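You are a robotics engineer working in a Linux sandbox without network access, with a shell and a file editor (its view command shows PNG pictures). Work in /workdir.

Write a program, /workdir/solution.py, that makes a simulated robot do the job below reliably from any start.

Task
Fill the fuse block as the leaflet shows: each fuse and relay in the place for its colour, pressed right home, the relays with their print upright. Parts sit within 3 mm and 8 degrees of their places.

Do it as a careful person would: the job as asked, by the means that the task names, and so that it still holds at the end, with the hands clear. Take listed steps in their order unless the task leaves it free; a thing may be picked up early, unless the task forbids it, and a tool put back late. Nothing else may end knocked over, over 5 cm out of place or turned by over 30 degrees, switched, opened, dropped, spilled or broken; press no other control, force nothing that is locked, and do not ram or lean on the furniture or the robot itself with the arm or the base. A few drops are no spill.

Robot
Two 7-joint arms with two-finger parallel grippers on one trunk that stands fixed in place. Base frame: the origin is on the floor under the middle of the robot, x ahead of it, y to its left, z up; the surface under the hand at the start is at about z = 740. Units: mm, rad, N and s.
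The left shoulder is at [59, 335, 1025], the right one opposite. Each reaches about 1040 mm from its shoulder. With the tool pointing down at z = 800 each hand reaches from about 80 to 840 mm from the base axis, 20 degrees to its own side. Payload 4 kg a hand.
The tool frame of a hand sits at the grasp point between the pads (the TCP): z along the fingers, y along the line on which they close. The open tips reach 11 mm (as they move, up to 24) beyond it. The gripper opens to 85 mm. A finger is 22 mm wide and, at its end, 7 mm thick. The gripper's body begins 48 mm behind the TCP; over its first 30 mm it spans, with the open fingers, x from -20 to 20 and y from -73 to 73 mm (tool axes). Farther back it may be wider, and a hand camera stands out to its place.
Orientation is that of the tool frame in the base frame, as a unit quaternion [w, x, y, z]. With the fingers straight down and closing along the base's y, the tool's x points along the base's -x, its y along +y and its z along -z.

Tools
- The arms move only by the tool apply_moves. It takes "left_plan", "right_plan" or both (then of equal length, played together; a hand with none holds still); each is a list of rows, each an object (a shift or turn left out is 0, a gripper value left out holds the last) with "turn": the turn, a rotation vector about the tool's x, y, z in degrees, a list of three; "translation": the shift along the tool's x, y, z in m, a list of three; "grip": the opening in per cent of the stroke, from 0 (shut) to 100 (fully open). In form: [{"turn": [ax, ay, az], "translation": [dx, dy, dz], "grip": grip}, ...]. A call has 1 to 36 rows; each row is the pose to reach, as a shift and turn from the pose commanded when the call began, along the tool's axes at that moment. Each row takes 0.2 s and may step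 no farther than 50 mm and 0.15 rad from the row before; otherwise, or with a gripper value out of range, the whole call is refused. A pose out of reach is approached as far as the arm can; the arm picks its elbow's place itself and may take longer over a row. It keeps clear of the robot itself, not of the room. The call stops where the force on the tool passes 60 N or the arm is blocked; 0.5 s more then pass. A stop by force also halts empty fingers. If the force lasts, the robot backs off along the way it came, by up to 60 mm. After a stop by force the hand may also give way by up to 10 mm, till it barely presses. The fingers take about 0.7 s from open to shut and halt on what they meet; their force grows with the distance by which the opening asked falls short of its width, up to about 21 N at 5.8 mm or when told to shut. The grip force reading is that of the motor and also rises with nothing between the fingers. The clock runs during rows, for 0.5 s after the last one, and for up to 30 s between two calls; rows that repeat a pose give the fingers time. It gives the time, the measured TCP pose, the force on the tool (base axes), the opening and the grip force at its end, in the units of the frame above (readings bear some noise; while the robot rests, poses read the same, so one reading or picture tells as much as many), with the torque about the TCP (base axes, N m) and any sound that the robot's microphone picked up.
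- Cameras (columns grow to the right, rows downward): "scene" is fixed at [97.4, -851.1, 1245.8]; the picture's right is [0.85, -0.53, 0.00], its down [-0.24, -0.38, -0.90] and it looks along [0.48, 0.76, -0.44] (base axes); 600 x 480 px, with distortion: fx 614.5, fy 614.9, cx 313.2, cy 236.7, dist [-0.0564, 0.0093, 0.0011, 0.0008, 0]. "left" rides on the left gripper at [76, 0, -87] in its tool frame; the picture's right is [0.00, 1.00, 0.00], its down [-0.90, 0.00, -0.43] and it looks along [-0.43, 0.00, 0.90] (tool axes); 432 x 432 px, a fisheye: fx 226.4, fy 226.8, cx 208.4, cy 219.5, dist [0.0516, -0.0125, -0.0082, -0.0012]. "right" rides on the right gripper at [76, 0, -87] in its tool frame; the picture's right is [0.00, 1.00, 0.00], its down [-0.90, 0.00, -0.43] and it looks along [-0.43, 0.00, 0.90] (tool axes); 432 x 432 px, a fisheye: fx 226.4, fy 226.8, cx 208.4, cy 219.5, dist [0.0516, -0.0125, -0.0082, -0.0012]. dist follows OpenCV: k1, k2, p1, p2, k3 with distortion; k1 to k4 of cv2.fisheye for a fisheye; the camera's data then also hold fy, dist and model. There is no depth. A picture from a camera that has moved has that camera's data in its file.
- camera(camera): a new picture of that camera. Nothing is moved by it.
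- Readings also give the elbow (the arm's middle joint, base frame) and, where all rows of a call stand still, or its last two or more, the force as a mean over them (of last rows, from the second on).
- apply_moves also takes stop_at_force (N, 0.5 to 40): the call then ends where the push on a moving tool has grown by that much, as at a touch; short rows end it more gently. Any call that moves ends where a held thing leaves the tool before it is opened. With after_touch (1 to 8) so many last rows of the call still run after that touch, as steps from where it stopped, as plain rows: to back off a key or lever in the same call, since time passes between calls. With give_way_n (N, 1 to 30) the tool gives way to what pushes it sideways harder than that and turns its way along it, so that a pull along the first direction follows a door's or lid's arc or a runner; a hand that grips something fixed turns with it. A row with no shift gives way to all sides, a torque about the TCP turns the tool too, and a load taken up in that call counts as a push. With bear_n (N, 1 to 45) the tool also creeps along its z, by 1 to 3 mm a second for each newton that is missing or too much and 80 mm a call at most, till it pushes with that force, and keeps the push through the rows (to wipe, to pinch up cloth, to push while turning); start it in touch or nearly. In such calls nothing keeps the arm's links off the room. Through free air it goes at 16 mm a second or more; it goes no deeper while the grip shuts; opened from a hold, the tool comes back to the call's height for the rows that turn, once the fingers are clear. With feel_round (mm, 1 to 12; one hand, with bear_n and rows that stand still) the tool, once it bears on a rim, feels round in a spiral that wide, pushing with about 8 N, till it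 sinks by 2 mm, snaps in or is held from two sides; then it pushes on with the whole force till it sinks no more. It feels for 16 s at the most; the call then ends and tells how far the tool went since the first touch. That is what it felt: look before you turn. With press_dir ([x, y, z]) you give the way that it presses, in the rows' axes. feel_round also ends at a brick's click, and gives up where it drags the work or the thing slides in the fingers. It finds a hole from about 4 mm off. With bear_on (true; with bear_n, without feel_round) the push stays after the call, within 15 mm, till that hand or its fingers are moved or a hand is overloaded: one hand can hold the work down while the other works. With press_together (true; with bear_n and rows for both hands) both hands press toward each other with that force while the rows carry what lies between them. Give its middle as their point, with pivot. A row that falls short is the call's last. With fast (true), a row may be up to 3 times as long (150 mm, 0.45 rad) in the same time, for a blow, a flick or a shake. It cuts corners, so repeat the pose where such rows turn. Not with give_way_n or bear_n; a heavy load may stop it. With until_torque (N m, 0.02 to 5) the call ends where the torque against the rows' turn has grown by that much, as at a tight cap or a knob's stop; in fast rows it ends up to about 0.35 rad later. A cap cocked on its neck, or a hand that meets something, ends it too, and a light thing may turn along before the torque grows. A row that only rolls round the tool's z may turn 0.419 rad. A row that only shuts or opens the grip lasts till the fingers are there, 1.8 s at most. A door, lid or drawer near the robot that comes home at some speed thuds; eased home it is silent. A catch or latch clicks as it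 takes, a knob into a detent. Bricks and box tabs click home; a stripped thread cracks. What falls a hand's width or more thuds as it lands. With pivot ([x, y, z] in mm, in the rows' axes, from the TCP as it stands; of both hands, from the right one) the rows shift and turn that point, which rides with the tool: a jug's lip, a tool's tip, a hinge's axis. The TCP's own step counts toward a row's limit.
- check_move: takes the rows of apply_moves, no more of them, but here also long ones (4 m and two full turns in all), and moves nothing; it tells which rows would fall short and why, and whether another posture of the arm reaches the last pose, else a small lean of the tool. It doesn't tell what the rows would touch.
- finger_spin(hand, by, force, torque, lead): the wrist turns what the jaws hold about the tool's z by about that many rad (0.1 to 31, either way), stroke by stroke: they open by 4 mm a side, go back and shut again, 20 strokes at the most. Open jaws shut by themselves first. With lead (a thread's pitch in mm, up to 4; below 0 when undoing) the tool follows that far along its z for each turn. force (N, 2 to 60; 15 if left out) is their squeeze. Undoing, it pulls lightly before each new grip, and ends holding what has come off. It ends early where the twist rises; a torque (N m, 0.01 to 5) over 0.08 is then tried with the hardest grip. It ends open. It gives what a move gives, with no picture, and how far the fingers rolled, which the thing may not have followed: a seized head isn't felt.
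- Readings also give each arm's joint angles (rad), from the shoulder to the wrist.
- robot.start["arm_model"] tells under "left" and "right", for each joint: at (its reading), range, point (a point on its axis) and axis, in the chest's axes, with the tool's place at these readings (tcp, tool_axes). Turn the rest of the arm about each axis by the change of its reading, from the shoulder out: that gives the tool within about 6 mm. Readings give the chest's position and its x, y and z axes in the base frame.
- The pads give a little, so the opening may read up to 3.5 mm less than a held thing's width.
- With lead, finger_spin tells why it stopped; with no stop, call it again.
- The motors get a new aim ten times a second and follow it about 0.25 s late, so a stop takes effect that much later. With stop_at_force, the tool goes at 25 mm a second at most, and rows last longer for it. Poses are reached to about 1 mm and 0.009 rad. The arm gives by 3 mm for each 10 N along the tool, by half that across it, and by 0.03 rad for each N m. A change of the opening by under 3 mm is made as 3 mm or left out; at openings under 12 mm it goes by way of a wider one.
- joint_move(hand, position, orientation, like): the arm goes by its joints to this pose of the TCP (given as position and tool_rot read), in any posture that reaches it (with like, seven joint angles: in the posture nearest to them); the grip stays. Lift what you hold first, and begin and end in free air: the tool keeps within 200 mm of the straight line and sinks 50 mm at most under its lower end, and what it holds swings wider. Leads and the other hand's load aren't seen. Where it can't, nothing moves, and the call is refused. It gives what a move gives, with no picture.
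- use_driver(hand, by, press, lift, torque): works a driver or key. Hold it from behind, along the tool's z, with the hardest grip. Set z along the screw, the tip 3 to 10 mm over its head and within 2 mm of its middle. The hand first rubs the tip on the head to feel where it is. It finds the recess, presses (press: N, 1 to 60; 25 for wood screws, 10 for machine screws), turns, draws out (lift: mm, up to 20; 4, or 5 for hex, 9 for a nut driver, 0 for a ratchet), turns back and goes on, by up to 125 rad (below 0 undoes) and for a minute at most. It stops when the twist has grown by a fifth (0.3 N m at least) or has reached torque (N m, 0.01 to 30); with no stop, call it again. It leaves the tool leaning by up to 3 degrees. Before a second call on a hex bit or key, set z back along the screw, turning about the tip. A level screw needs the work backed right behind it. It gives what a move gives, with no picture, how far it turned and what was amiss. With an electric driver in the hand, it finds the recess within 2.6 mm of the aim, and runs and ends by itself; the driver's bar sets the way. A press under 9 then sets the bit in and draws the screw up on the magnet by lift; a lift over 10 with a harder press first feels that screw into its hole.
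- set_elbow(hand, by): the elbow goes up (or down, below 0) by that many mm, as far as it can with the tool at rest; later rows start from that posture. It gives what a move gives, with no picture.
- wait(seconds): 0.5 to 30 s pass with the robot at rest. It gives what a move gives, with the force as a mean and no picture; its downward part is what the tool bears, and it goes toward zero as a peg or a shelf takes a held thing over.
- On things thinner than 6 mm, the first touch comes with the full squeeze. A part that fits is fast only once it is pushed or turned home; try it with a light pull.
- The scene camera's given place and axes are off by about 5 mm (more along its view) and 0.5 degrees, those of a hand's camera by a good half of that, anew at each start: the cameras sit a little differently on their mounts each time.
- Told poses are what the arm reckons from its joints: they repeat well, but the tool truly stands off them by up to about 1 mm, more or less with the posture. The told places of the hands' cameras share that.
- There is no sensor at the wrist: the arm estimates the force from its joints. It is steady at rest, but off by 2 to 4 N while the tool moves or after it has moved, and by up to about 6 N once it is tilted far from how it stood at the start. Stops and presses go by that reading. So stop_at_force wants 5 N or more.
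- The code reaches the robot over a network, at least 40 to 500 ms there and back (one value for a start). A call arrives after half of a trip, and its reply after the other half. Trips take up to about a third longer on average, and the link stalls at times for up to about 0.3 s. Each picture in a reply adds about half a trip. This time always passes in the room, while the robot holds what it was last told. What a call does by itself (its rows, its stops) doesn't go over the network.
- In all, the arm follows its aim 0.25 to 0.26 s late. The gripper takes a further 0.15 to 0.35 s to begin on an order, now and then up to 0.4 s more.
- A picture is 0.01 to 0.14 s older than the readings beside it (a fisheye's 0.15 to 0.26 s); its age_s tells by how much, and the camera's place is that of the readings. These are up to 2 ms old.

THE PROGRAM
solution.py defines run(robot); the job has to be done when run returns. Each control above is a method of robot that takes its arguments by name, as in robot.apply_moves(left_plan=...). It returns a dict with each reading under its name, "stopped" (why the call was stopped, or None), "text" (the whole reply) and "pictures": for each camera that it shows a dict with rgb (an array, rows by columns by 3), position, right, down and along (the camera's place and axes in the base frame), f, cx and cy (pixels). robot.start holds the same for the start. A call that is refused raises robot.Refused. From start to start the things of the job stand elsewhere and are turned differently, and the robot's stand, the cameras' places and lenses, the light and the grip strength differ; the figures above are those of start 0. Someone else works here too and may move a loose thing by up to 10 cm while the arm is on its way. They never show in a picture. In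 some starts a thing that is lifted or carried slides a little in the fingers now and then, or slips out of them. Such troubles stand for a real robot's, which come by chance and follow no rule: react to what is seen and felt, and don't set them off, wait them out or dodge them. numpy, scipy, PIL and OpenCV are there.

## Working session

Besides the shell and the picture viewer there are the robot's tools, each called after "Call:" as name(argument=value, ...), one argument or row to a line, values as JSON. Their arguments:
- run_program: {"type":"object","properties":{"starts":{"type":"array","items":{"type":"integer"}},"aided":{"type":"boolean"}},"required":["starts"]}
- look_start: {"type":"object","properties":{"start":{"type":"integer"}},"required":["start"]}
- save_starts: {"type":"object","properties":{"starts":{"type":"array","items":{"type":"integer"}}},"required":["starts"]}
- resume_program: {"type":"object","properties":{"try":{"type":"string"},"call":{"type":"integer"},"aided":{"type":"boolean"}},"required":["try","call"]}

Start 0 reads:
time: 0.0
left_position: [503.7, 203.3, 1051.4]
left_tool_rot: [0.0, 0.0, 1.0, 0.0]
left_contact_force: [0.0, 0.0, 0.0]
left_ft_torque: [0.0, 0.0, 0.0]
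left_opening: 85.2
left_finger_force: 0.1
left_joint angles: [-0.14, 0.449, -0.661, 1.361, 0.272, 1.424, 2.628]
left_elbow: [236.1, 362.0, 1406.1]
right_position: [522.6, -147.0, 993.8]
right_tool_rot: [0.0, -0.001, 1.0, 0.001]
right_contact_force: [0.0, 0.0, 0.0]
right_ft_torque: [0.0, 0.0, 0.0]
right_opening: 85.2
right_finger_force: 0.0
right_joint angles: [-0.037, 0.588, -0.71, 1.367, 0.38, 1.325, 2.463]
right_elbow: [290.0, -345.1, 1376.9]
chest position: [0.2, 0.0, 1024.7]
chest axes: [[1.0, 0.0004, 0.0], [-0.0004, 1.0, 0.0], [0.0, 0.0, 1.0]]
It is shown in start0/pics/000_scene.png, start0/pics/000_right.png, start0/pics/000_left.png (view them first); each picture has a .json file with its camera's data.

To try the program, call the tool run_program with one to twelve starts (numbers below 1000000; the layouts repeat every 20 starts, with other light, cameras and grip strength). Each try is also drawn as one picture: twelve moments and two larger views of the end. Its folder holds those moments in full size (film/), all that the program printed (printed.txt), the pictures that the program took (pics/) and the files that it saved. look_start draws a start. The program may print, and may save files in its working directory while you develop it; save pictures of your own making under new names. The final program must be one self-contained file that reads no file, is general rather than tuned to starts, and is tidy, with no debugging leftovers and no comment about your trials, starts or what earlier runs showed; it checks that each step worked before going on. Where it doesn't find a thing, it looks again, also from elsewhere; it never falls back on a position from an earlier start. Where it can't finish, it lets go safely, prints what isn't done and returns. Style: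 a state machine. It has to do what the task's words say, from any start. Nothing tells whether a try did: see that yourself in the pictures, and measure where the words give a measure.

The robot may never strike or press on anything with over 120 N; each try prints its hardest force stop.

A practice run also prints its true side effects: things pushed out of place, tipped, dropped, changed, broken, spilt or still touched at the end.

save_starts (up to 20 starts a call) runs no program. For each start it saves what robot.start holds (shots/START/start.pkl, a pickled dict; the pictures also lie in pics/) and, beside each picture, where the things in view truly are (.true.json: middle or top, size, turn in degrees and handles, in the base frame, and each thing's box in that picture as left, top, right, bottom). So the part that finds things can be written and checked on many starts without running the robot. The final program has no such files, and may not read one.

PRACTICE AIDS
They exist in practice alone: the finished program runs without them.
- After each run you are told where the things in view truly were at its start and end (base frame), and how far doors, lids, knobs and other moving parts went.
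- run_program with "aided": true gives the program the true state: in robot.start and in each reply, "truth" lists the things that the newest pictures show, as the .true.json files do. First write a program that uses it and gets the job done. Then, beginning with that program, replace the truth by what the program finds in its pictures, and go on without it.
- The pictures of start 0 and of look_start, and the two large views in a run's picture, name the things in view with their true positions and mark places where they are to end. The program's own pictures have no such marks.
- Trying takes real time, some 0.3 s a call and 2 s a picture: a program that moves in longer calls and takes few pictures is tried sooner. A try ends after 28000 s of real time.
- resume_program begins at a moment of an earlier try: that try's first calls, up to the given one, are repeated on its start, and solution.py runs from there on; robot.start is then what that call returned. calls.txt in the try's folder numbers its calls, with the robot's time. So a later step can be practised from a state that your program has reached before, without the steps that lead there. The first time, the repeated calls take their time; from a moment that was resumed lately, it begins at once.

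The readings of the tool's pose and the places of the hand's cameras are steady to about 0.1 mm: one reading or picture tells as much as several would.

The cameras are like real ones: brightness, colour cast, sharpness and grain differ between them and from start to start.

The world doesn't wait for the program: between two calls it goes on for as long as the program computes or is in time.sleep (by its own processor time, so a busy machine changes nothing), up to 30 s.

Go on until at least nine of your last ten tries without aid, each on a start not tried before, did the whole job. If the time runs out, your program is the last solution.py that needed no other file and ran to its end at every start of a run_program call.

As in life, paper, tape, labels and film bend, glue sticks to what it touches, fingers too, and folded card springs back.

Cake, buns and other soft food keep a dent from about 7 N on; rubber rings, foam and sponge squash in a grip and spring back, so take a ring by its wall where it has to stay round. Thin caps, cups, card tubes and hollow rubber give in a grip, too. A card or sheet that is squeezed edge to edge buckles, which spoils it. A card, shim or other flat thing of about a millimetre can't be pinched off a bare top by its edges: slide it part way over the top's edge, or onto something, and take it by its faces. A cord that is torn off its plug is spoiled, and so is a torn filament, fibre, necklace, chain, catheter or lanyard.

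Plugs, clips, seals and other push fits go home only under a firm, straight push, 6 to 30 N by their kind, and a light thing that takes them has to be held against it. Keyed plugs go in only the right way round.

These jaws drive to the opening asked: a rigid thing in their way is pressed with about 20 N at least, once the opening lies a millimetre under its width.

```bash
cd /workdir; ls -laR . | head -50; cat start0/pics/*.json; nproc; free -g; python3 -V; python3 -c "import cv2, scipy, numpy; print(cv2.__version__, scipy.__version__, numpy.__version__)"
```

```text
.:
total 16
drwxr-xr-x  4 agent agent 4096 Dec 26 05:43 .
drwxr-xr-x 22 root  root  4096 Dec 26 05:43 ..
drwxr-xr-x  2 agent agent 4096 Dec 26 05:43 pics
drwxr-xr-x  3 agent agent 4096 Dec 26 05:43 start0

./pics:
total 8
drwxr-xr-x 2 agent agent 4096 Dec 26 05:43 .
drwxr-xr-x 4 agent agent 4096 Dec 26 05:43 ..

./start0:
total 12
drwxr-xr-x 3 agent agent 4096 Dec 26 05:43 .
drwxr-xr-x 4 agent agent 4096 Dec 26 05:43 ..
drwxr-xr-x 2 agent agent 4096 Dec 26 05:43 pics

./start0/pics:
total 884
drwxr-xr-x 2 agent agent   4096 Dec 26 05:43 .
drwxr-xr-x 3 agent agent   4096 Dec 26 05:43 ..
-rw-r--r-- 1 agent agent    271 Jan  1  1970 000_left.json
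-rw-r--r-- 1 agent agent 254585 Jan  1  1970 000_left.png
-rw-r--r-- 1 agent agent    272 Jan  1  1970 000_right.json
-rw-r--r-- 1 agent agent 252036 Jan  1  1970 000_right.png
-rw-r--r-- 1 agent agent    273 Jan  1  1970 000_scene.json
-rw-r--r-- 1 agent agent 371680 Jan  1  1970 000_scene.png
{"position": [426.6, 203.6, 1139.2], "right": [0.0016, 1.0, 0.0016], "down": [0.9036, -0.0021, 0.4283], "along": [0.4283, 0.0008, -0.9036], "f": 226.4, "cx": 208.4, "cy": 219.5, "fy": 226.8, "dist": [0.0516, -0.0125, -0.0082, -0.0012], "model": "fisheye", "age_s": 0.199}{"position": [447.5, -148.2, 1080.4], "right": [-0.001, 1.0, 0.0037], "down": [0.9034, -0.0007, 0.4289], "along": [0.4289, 0.0038, -0.9034], "f": 226.4, "cx": 208.4, "cy": 219.5, "fy": 226.8, "dist": [0.0516, -0.0125, -0.0082, -0.0012], "model": "fisheye", "age_s": 0.244}{"position": [97.4, -851.1, 1245.8], "right": [0.8455, -0.5339, 0.0], "down": [-0.2374, -0.376, -0.8957], "along": [0.4782, 0.7573, -0.4447], "f": 614.5, "cx": 313.2, "cy": 236.7, "fy": 614.9, "dist": [-0.0564, 0.0093, 0.0011, 0.0008, 0], "model": "radial", "age_s": 0.125}2
               total        used        free      shared  buff/cache   available
Mem:               3           0           3           0           0           3
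Swap:              0           0           0
Python 3.13.15
4.12.0 1.16.1 2.3.5
```

View /workdir/start0/pics/000_scene.png

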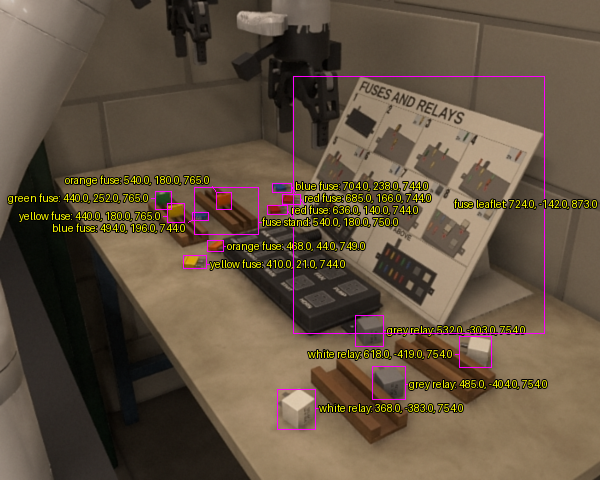

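View /workdir/start0/pics/000_right.png

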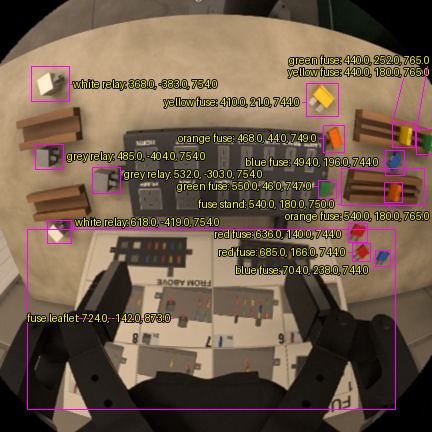

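View /workdir/start0/pics/000_left.png

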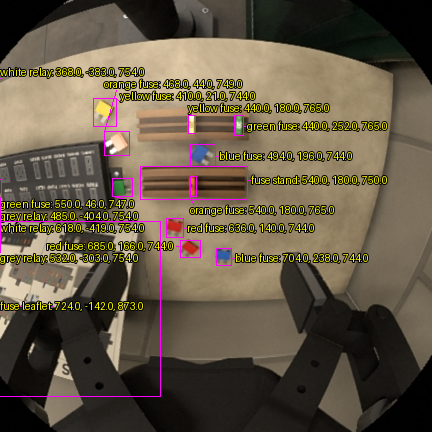

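Call:
save_starts(
  starts=[0,1,2,3,4,5,6,7,8,9,10,11,12,13,14,15,16,17,18,19],
)

```text
shots/0: start.pkl, pics/000_scene.true.json, pics/000_right.true.json, pics/000_left.true.json
shots/1: start.pkl, pics/000_scene.true.json, pics/000_right.true.json, pics/000_left.true.json
shots/2: start.pkl, pics/000_scene.true.json, pics/000_right.true.json, pics/000_left.true.json
shots/3: start.pkl, pics/000_scene.true.json, pics/000_right.true.json, pics/000_left.true.json
shots/4: start.pkl, pics/000_scene.true.json, pics/000_right.true.json, pics/000_left.true.json
shots/5: start.pkl, pics/000_scene.true.json, pics/000_right.true.json, pics/000_left.true.json
shots/6: start.pkl, pics/000_scene.true.json, pics/000_right.true.json, pics/000_left.true.json
shots/7: start.pkl, pics/000_scene.true.json, pics/000_right.true.json, pics/000_left.true.json
shots/8: start.pkl, pics/000_scene.true.json, pics/000_right.true.json, pics/000_left.true.json
shots/9: start.pkl, pics/000_scene.true.json, pics/000_right.true.json, pics/000_left.true.json
shots/10: start.pkl, pics/000_scene.true.json, pics/000_right.true.json, pics/000_left.true.json
shots/11: start.pkl, pics/000_scene.true.json, pics/000_right.true.json, pics/000_left.true.json
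shots/12: start.pkl, pics/000_scene.true.json, pics/000_right.true.json, pics/000_left.true.json
shots/13: start.pkl, pics/000_scene.true.json, pics/000_right.true.json, pics/000_left.true.json
shots/14: start.pkl, pics/000_scene.true.json, pics/000_right.true.json, pics/000_left.true.json
shots/15: start.pkl, pics/000_scene.true.json, pics/000_right.true.json, pics/000_left.true.json
shots/16: start.pkl, pics/000_scene.true.json, pics/000_right.true.json, pics/000_left.true.json
shots/17: start.pkl, pics/000_scene.true.json, pics/000_right.true.json, pics/000_left.true.json
shots/18: start.pkl, pics/000_scene.true.json, pics/000_right.true.json, pics/000_left.true.json
shots/19: start.pkl, pics/000_scene.true.json, pics/000_right.true.json, pics/000_left.true.json
```

```bash
cd /workdir; ls shots/0 shots/0/pics; cat shots/0/pics/000_scene.true.json; echo; cat shots/0/pics/000_right.true.json; echo; python3 -c "
import pickle
d=pickle.load(open('shots/0/start.pkl','rb'))
for k,v in d.items():
    if k!='pictures': print(k, v)
for k,v in d['pictures'].items():
    print(k,{a:(b if a!='rgb' else b.shape) for a,b in v.items()})
"
```

```text
shots/0:
pics
start.pkl

shots/0/pics:
000_left.json
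000_left.png
000_left.true.json
000_right.json
000_right.png
000_right.true.json
000_scene.json
000_scene.png
000_scene.true.json
{"time_s": 0.0, "things": [{"name": "orange fuse", "centre": [540.0, 180.0, 765.0], "size": [9.0, 29.0, 34.0], "yaw": 90.0, "tilt": 0, "foot_top_z": [748.0, 783.0], "box": [216, 192, 231, 209]}, {"name": "yellow fuse", "centre": [440.0, 180.0, 765.0], "size": [9.0, 29.0, 34.0], "yaw": 90.0, "tilt": 0, "foot_top_z": [748.0, 783.0], "box": [167, 203, 184, 222]}, {"name": "red fuse", "centre": [636.0, 140.0, 744.0], "size": [9.0, 29.0, 34.0], "yaw": -15.0, "tilt": 87, "foot_top_z": [738.0, 749.0], "box": [267, 205, 287, 214]}, {"name": "green fuse", "centre": [440.0, 252.0, 765.0], "size": [9.0, 29.0, 34.0], "yaw": 90.0, "tilt": 0, "foot_top_z": [748.0, 783.0], "box": [155, 191, 171, 209]}, {"name": "blue fuse", "centre": [704.0, 238.0, 744.0], "size": [9.0, 29.0, 34.0], "yaw": -7.0, "tilt": 87, "foot_top_z": [738.0, 749.0], "box": [272, 183, 291, 192]}, {"name": "green fuse", "centre": [550.0, 46.0, 747.0], "size": [9.0, 29.0, 34.0], "yaw": 12.0, "tilt": 87, "foot_top_z": [738.0, 755.0]}, {"name": "blue fuse", "centre": [494.0, 196.0, 744.0], "size": [9.0, 29.0, 34.0], "yaw": 58.0, "tilt": 87, "foot_top_z": [738.0, 749.0], "box": [192, 212, 208, 220]}, {"name": "yellow fuse", "centre": [410.0, 21.0, 744.0], "size": [9.0, 29.0, 34.0], "yaw": -35.0, "tilt": 87, "foot_top_z": [738.0, 749.0], "box": [183, 255, 206, 268]}, {"name": "orange fuse", "centre": [468.0, 44.0, 749.0], "size": [9.0, 29.0, 34.0], "yaw": 117.0, "tilt": 104, "foot_top_z": [740.0, 757.0], "box": [207, 240, 223, 251]}, {"name": "red fuse", "centre": [685.0, 166.0, 744.0], "size": [9.0, 29.0, 34.0], "yaw": -41.0, "tilt": 87, "foot_top_z": [738.0, 749.0], "box": [282, 194, 300, 204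]}, {"name": "grey relay", "centre": [485.0, -404.0, 754.0], "size": [28.0, 28.0, 37.0], "yaw": 78.0, "tilt": 90, "foot_top_z": [740.0, 768.0], "box": [372, 366, 405, 399]}, {"name": "white relay", "centre": [368.0, -383.0, 754.0], "size": [28.0, 28.0, 37.0], "yaw": 104.0, "tilt": 90, "foot_top_z": [740.0, 768.0], "box": [277, 389, 315, 429]}, {"name": "white relay", "centre": [618.0, -419.0, 754.0], "size": [28.0, 28.0, 37.0], "yaw": -148.0, "tilt": 90, "foot_top_z": [740.0, 768.0], "box": [459, 336, 491, 367]}, {"name": "grey relay", "centre": [532.0, -303.0, 754.0], "size": [28.0, 28.0, 37.0], "yaw": 77.0, "tilt": 90, "foot_top_z": [740.0, 768.0], "box": [355, 315, 383, 346]}, {"name": "fuse leaflet", "centre": [724.0, -142.0, 873.0], "size": [420.0, 193.0, 265.0], "yaw": -91.0, "tilt": 0, "foot_top_z": [740.0, 1005.0], "box": [293, 76, 544, 333]}, {"name": "fuse stand", "centre": [540.0, 180.0, 750.0], "size": [184.0, 52.0, 21.0], "yaw": -90.0, "tilt": 0, "foot_top_z": [740.0, 761.0], "box": [194, 187, 258, 234]}]}
{"time_s": 0.0, "things": [{"name": "orange fuse", "centre": [540.0, 180.0, 765.0], "size": [9.0, 29.0, 34.0], "yaw": 90.0, "tilt": 0, "foot_top_z": [748.0, 783.0], "box": [384, 182, 402, 202]}, {"name": "yellow fuse", "centre": [440.0, 180.0, 765.0], "size": [9.0, 29.0, 34.0], "yaw": 90.0, "tilt": 0, "foot_top_z": [748.0, 783.0], "box": [392, 123, 415, 147]}, {"name": "red fuse", "centre": [636.0, 140.0, 744.0], "size": [9.0, 29.0, 34.0], "yaw": -15.0, "tilt": 87, "foot_top_z": [738.0, 749.0], "box": [348, 223, 367, 242]}, {"name": "green fuse", "centre": [440.0, 252.0, 765.0], "size": [9.0, 29.0, 34.0], "yaw": 90.0, "tilt": 0, "foot_top_z": [748.0, 783.0], "box": [416, 129, 438, 154]}, {"name": "blue fuse", "centre": [704.0, 238.0, 744.0], "size": [9.0,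 29.0, 34.0], "yaw": -7.0, "tilt": 87, "foot_top_z": [738.0, 749.0], "box": [375, 250, 390, 266]}, {"name": "green fuse", "centre": [550.0, 46.0, 747.0], "size": [9.0, 29.0, 34.0], "yaw": 12.0, "tilt": 87, "foot_top_z": [738.0, 755.0], "box": [318, 180, 336, 198]}, {"name": "blue fuse", "centre": [494.0, 196.0, 744.0], "size": [9.0, 29.0, 34.0], "yaw": 58.0, "tilt": 87, "foot_top_z": [738.0, 749.0], "box": [385, 150, 404, 175]}, {"name": "yellow fuse", "centre": [410.0, 21.0, 744.0], "size": [9.0, 29.0, 34.0], "yaw": -35.0, "tilt": 87, "foot_top_z": [738.0, 749.0], "box": [306, 83, 338, 116]}, {"name": "orange fuse", "centre": [468.0, 44.0, 749.0], "size": [9.0, 29.0, 34.0], "yaw": 117.0, "tilt": 104, "foot_top_z": [740.0, 757.0], "box": [323, 125, 344, 152]}, {"name": "red fuse", "centre": [685.0, 166.0, 744.0], "size": [9.0, 29.0, 34.0], "yaw": -41.0, "tilt": 87, "foot_top_z": [738.0, 749.0], "box": [352, 243, 370, 261]}, {"name": "grey relay", "centre": [485.0, -404.0, 754.0], "size": [28.0, 28.0, 37.0], "yaw": 78.0, "tilt": 90, "foot_top_z": [740.0, 768.0], "box": [35, 144, 63, 169]}, {"name": "white relay", "centre": [368.0, -383.0, 754.0], "size": [28.0, 28.0, 37.0], "yaw": 104.0, "tilt": 90, "foot_top_z": [740.0, 768.0], "box": [31, 66, 69, 101]}, {"name": "white relay", "centre": [618.0, -419.0, 754.0], "size": [28.0, 28.0, 37.0], "yaw": -148.0, "tilt": 90, "foot_top_z": [740.0, 768.0], "box": [47, 220, 71, 243]}, {"name": "grey relay", "centre": [532.0, -303.0, 754.0], "size": [28.0, 28.0, 37.0], "yaw": 77.0, "tilt": 90, "foot_top_z": [740.0, 768.0], "box": [92, 167, 120, 193]}, {"name": "fuse leaflet", "centre": [724.0, -142.0, 873.0], "size": [420.0, 193.0, 265.0], "yaw": -91.0, "tilt": 0, "foot_top_z": [740.0, 1005.0], "box": [27, 229, 395, 409]}, {"name": "fuse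 stand", "centre": [540.0, 180.0, 750.0], "size": [184.0, 52.0, 21.0], "yaw": -90.0, "tilt": 0, "foot_top_z": [740.0, 761.0], "box": [341, 168, 424, 205]}]}
stopped None
text time: 0.0
left_position: [503.7, 203.3, 1051.4]
left_tool_rot: [0.0, 0.0, 1.0, 0.0]
left_contact_force: [0.0, 0.0, 0.0]
left_ft_torque: [0.0, 0.0, 0.0]
left_opening: 85.2
left_finger_force: 0.1
left_joint angles: [-0.14, 0.449, -0.661, 1.361, 0.272, 1.424, 2.628]
left_elbow: [236.1, 362.0, 1406.1]
right_position: [522.6, -147.0, 993.8]
right_tool_rot: [0.0, -0.001, 1.0, 0.001]
right_contact_force: [0.0, 0.0, 0.0]
right_ft_torque: [0.0, 0.0, 0.0]
right_opening: 85.2
right_finger_force: 0.0
right_joint angles: [-0.037, 0.588, -0.71, 1.367, 0.38, 1.325, 2.463]
right_elbow: [290.0, -345.1, 1376.9]
chest position: [0.2, 0.0, 1024.7]
chest axes: [[1.0, 0.0004, 0.0], [-0.0004, 1.0, 0.0], [0.0, 0.0, 1.0]]
time 0.0
left_position [503.7, 203.3, 1051.4]
left_tool_rot [0.0, 0.0, 1.0, 0.0]
left_contact_force [0.0, 0.0, 0.0]
left_ft_torque [0.0, 0.0, 0.0]
left_opening 85.2
left_finger_force 0.1
left_joint angles [-0.14, 0.449, -0.661, 1.361, 0.272, 1.424, 2.628]
left_elbow [236.1, 362.0, 1406.1]
right_position [522.6, -147.0, 993.8]
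right_tool_rot [0.0, -0.001, 1.0, 0.001]
right_contact_force [0.0, 0.0, 0.0]
right_ft_torque [0.0, 0.0, 0.0]
right_opening 85.2
right_finger_force 0.0
right_joint angles [-0.037, 0.588, -0.71, 1.367, 0.38, 1.325, 2.463]
right_elbow [290.0, -345.1, 1376.9]
chest position [0.2, 0.0, 1024.7]
chest axes [[1.0, 0.0004, 0.0], [-0.0004, 1.0, 0.0], [0.0, 0.0, 1.0]]
arm_model {'left': {'at': [-0.13928, 0.44803, -0.66078, 1.36205, 0.27192, 1.42332, 2.62934], 'range': [[-3.05433, 3.05433], [-2.19911, 2.19911], [-3.05433, 3.05433], [0.03491, 2.53073], [-3.05433, 3.05433], [-2.04204, 2.04204], [-3.05433, 3.05433]], 'point': [[60.0, 330.0, -128.4], [59.3, 335.3, 0.0], [148.6, 354.3, 189.6], [236.1, 361.5, 380.9], [412.9, 254.8, 351.8], [504.1, 203.2, 336.2], [503.9, 203.1, 168.7]], 'axis': [[0.0, 0.0, -1.0], [-0.1389, 0.9903, 0.0], [0.429, 0.0602, 0.9013], [0.4382, 0.8587, -0.2659], [0.8617, -0.4855, -0.1477], [0.4908, 0.8713, -0.0002], [-0.0008, 0.0003, -1.0]], 'slides': [False, False, False, False, False, False, False], 'tcp': [503.7, 203.2, 26.7], 'tool_axes': [[-1.0, 0.0007, 0.0008], [0.0007, 1.0, 0.0003], [-0.0008, 0.0003, -1.0]]}, 'right': {'at': [-0.03718, 0.58765, -0.71052, 1.36694, 0.37978, 1.32401, 2.46249], 'range': [[-3.05433, 3.05433], [-2.19911, 2.19911], [-3.05433, 3.05433], [0.03491, 2.53073], [-3.05433, 3.05433], [-2.04204, 2.04204], [-3.05433, 3.05433]], 'point': [[60.0, -330.0, -128.4], [59.8, -335.4, 0.0], [176.1, -346.1, 175.1], [289.4, -345.4, 352.5], [443.1, -213.1, 304.2], [522.8, -148.2, 278.4], [522.6, -147.7, 111.0]], 'axis': [[0.0, 0.0, 1.0], [0.0371, 0.9993, 0.0], [-0.554, 0.0206, -0.8323], [-0.5144, 0.7776, 0.3616], [-0.7533, -0.6112, 0.243], [-0.6297, 0.7769, 0.0021], [0.0002, -0.0025, 1.0]], 'slides': [False, False, False, False, False, False, False], 'tcp':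 [522.6, -147.3, -31.1], 'tool_axes': [[-1.0, -0.002, 0.0002], [-0.002, 1.0, 0.0025], [-0.0002, 0.0025, -1.0]]}}
scene {'position': array([  97.4, -851.1, 1245.8]), 'right': array([ 0.8455, -0.5339,  0.    ]), 'down': array([-0.2374, -0.376 , -0.8957]), 'along': array([ 0.4782,  0.7573, -0.4447]), 'f': 614.5, 'cx': 313.2, 'cy': 236.7, 'fy': 614.9, 'dist': array([-0.0564,  0.0093,  0.0011,  0.0008,  0.    ]), 'model': 'radial', 'age_s': 0.125, 'rgb': (480, 600, 3)}
right {'position': array([ 447.5, -148.2, 1080.4]), 'right': array([-0.001 ,  1.    ,  0.0037]), 'down': array([ 9.034e-01, -7.000e-04,  4.289e-01]), 'along': array([ 0.4289,  0.0038, -0.9034]), 'f': 226.4, 'cx': 208.4, 'cy': 219.5, 'fy': 226.8, 'dist': array([ 0.0516, -0.0125, -0.0082, -0.0012]), 'model': 'fisheye', 'age_s': 0.244, 'rgb': (432, 432, 3)}
left {'position': array([ 426.6,  203.6, 1139.2]), 'right': array([0.0016, 1.    , 0.0016]), 'down': array([ 0.9036, -0.0021,  0.4283]), 'along': array([ 4.283e-01,  8.000e-04, -9.036e-01]), 'f': 226.4, 'cx': 208.4, 'cy': 219.5, 'fy': 226.8, 'dist': array([ 0.0516, -0.0125, -0.0082, -0.0012]), 'model': 'fisheye', 'age_s': 0.199, 'rgb': (432, 432, 3)}
```

```bash
cd /workdir; mkdir -p v; python3 -c "
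from PIL import Image
for c,s in (('scene',2.5),('right',3),('left',3)):
    im=Image.open(f'shots/0/pics/000_{c}.png'); im.resize((int(im.width*s),int(im.height*s)),Image.BICUBIC).save(f'v/s0_{c}.png')
"
```

```text
(no output)
```

View /workdir/v/s0_scene.png

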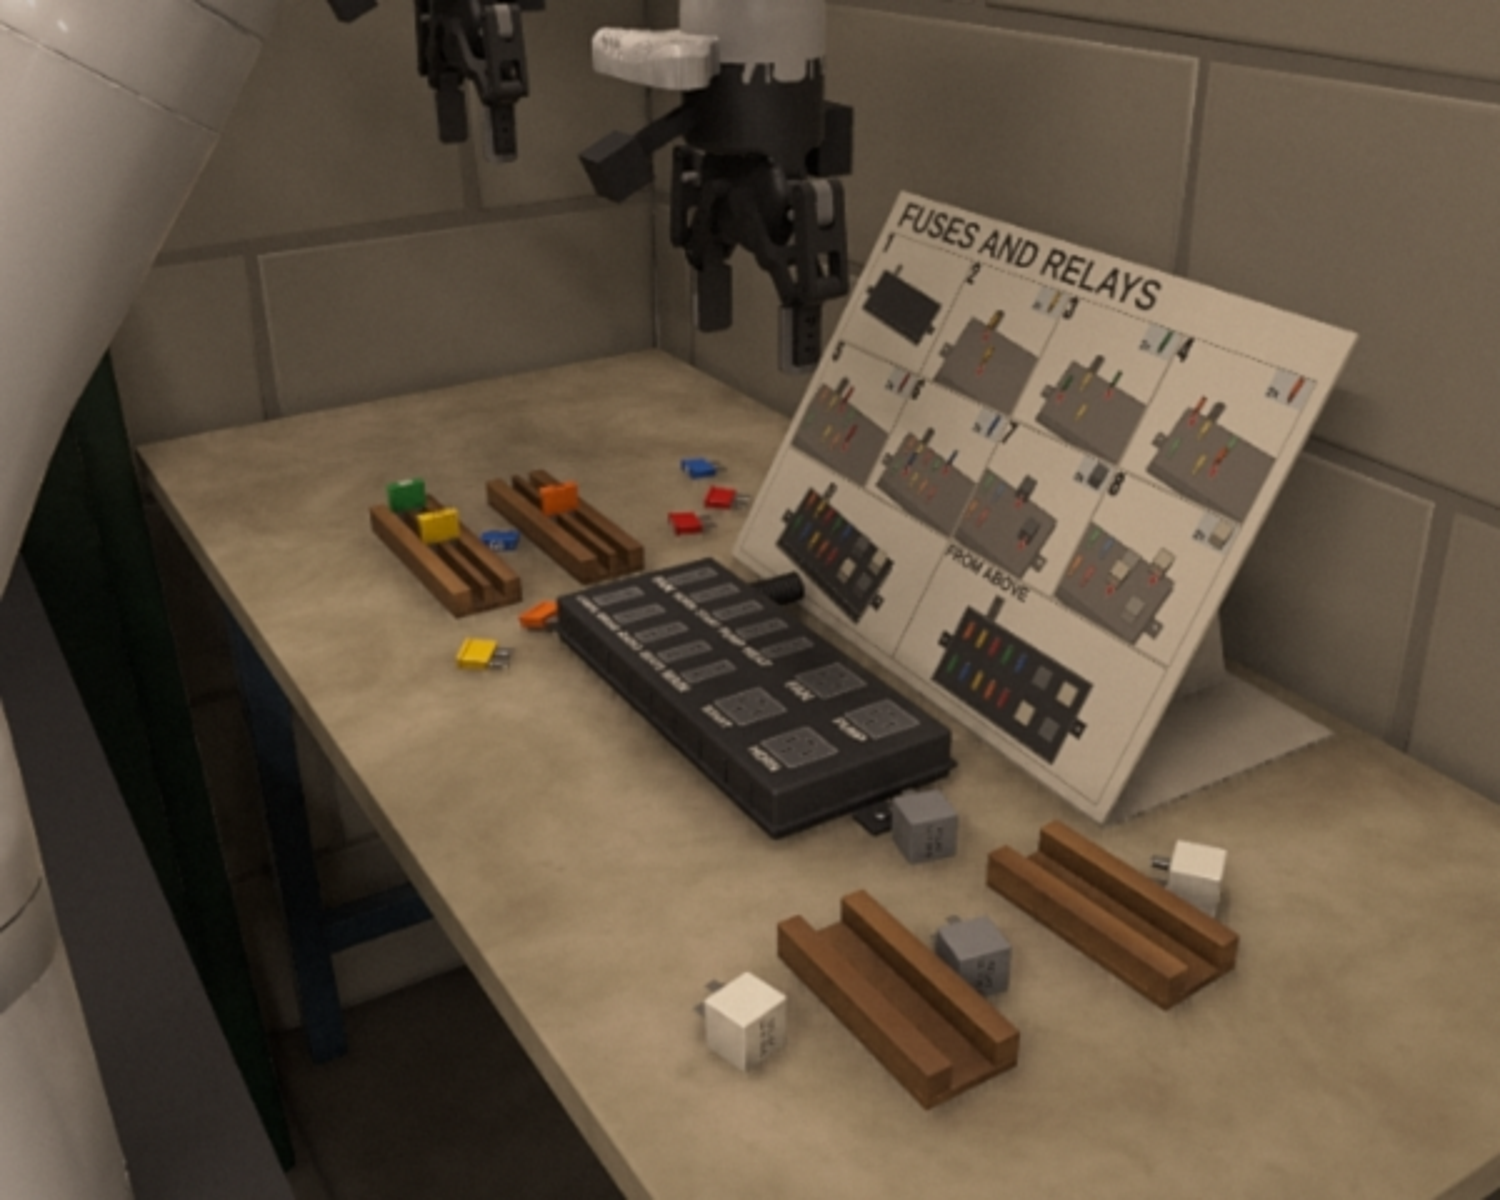

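View /workdir/v/s0_right.png

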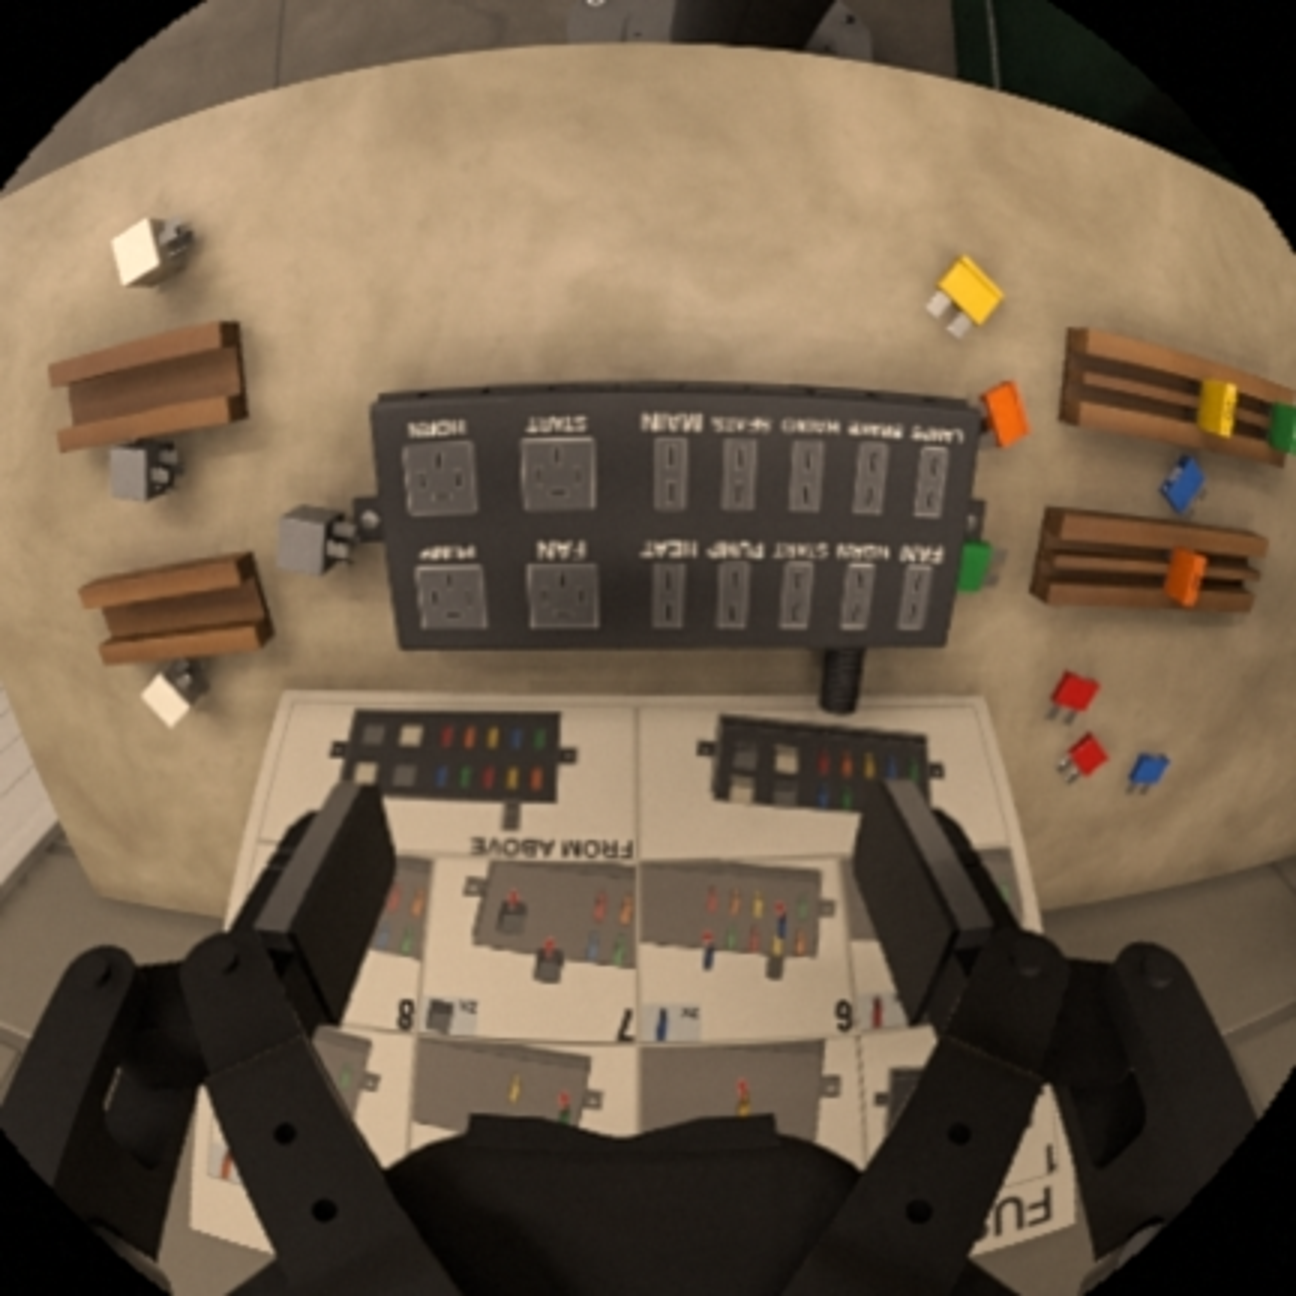

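```bash
cd /workdir; python3 -c "
from PIL import Image
for k in range(0,20,6):
    M=Image.new('RGB',(1800,960))
    for i in range(k,min(k+6,20)):
        M.paste(Image.open(f'shots/{i}/pics/000_scene.png'),(((i-k)%3)*600,((i-k)//3)*480))
    M.save(f'v/m_scene{k}.png')
for k in range(0,20,10):
  for c in ('right','left'):
    M=Image.new('RGB',(432*4,432*3))
    for i in range(k,min(k+10,20)):
        M.paste(Image.open(f'shots/{i}/pics/000_{c}.png'),(((i-k)%4)*432,((i-k)//4)*432))
    M.save(f'v/m_{c}{k}.png')
"
```

```text
(no output)
```

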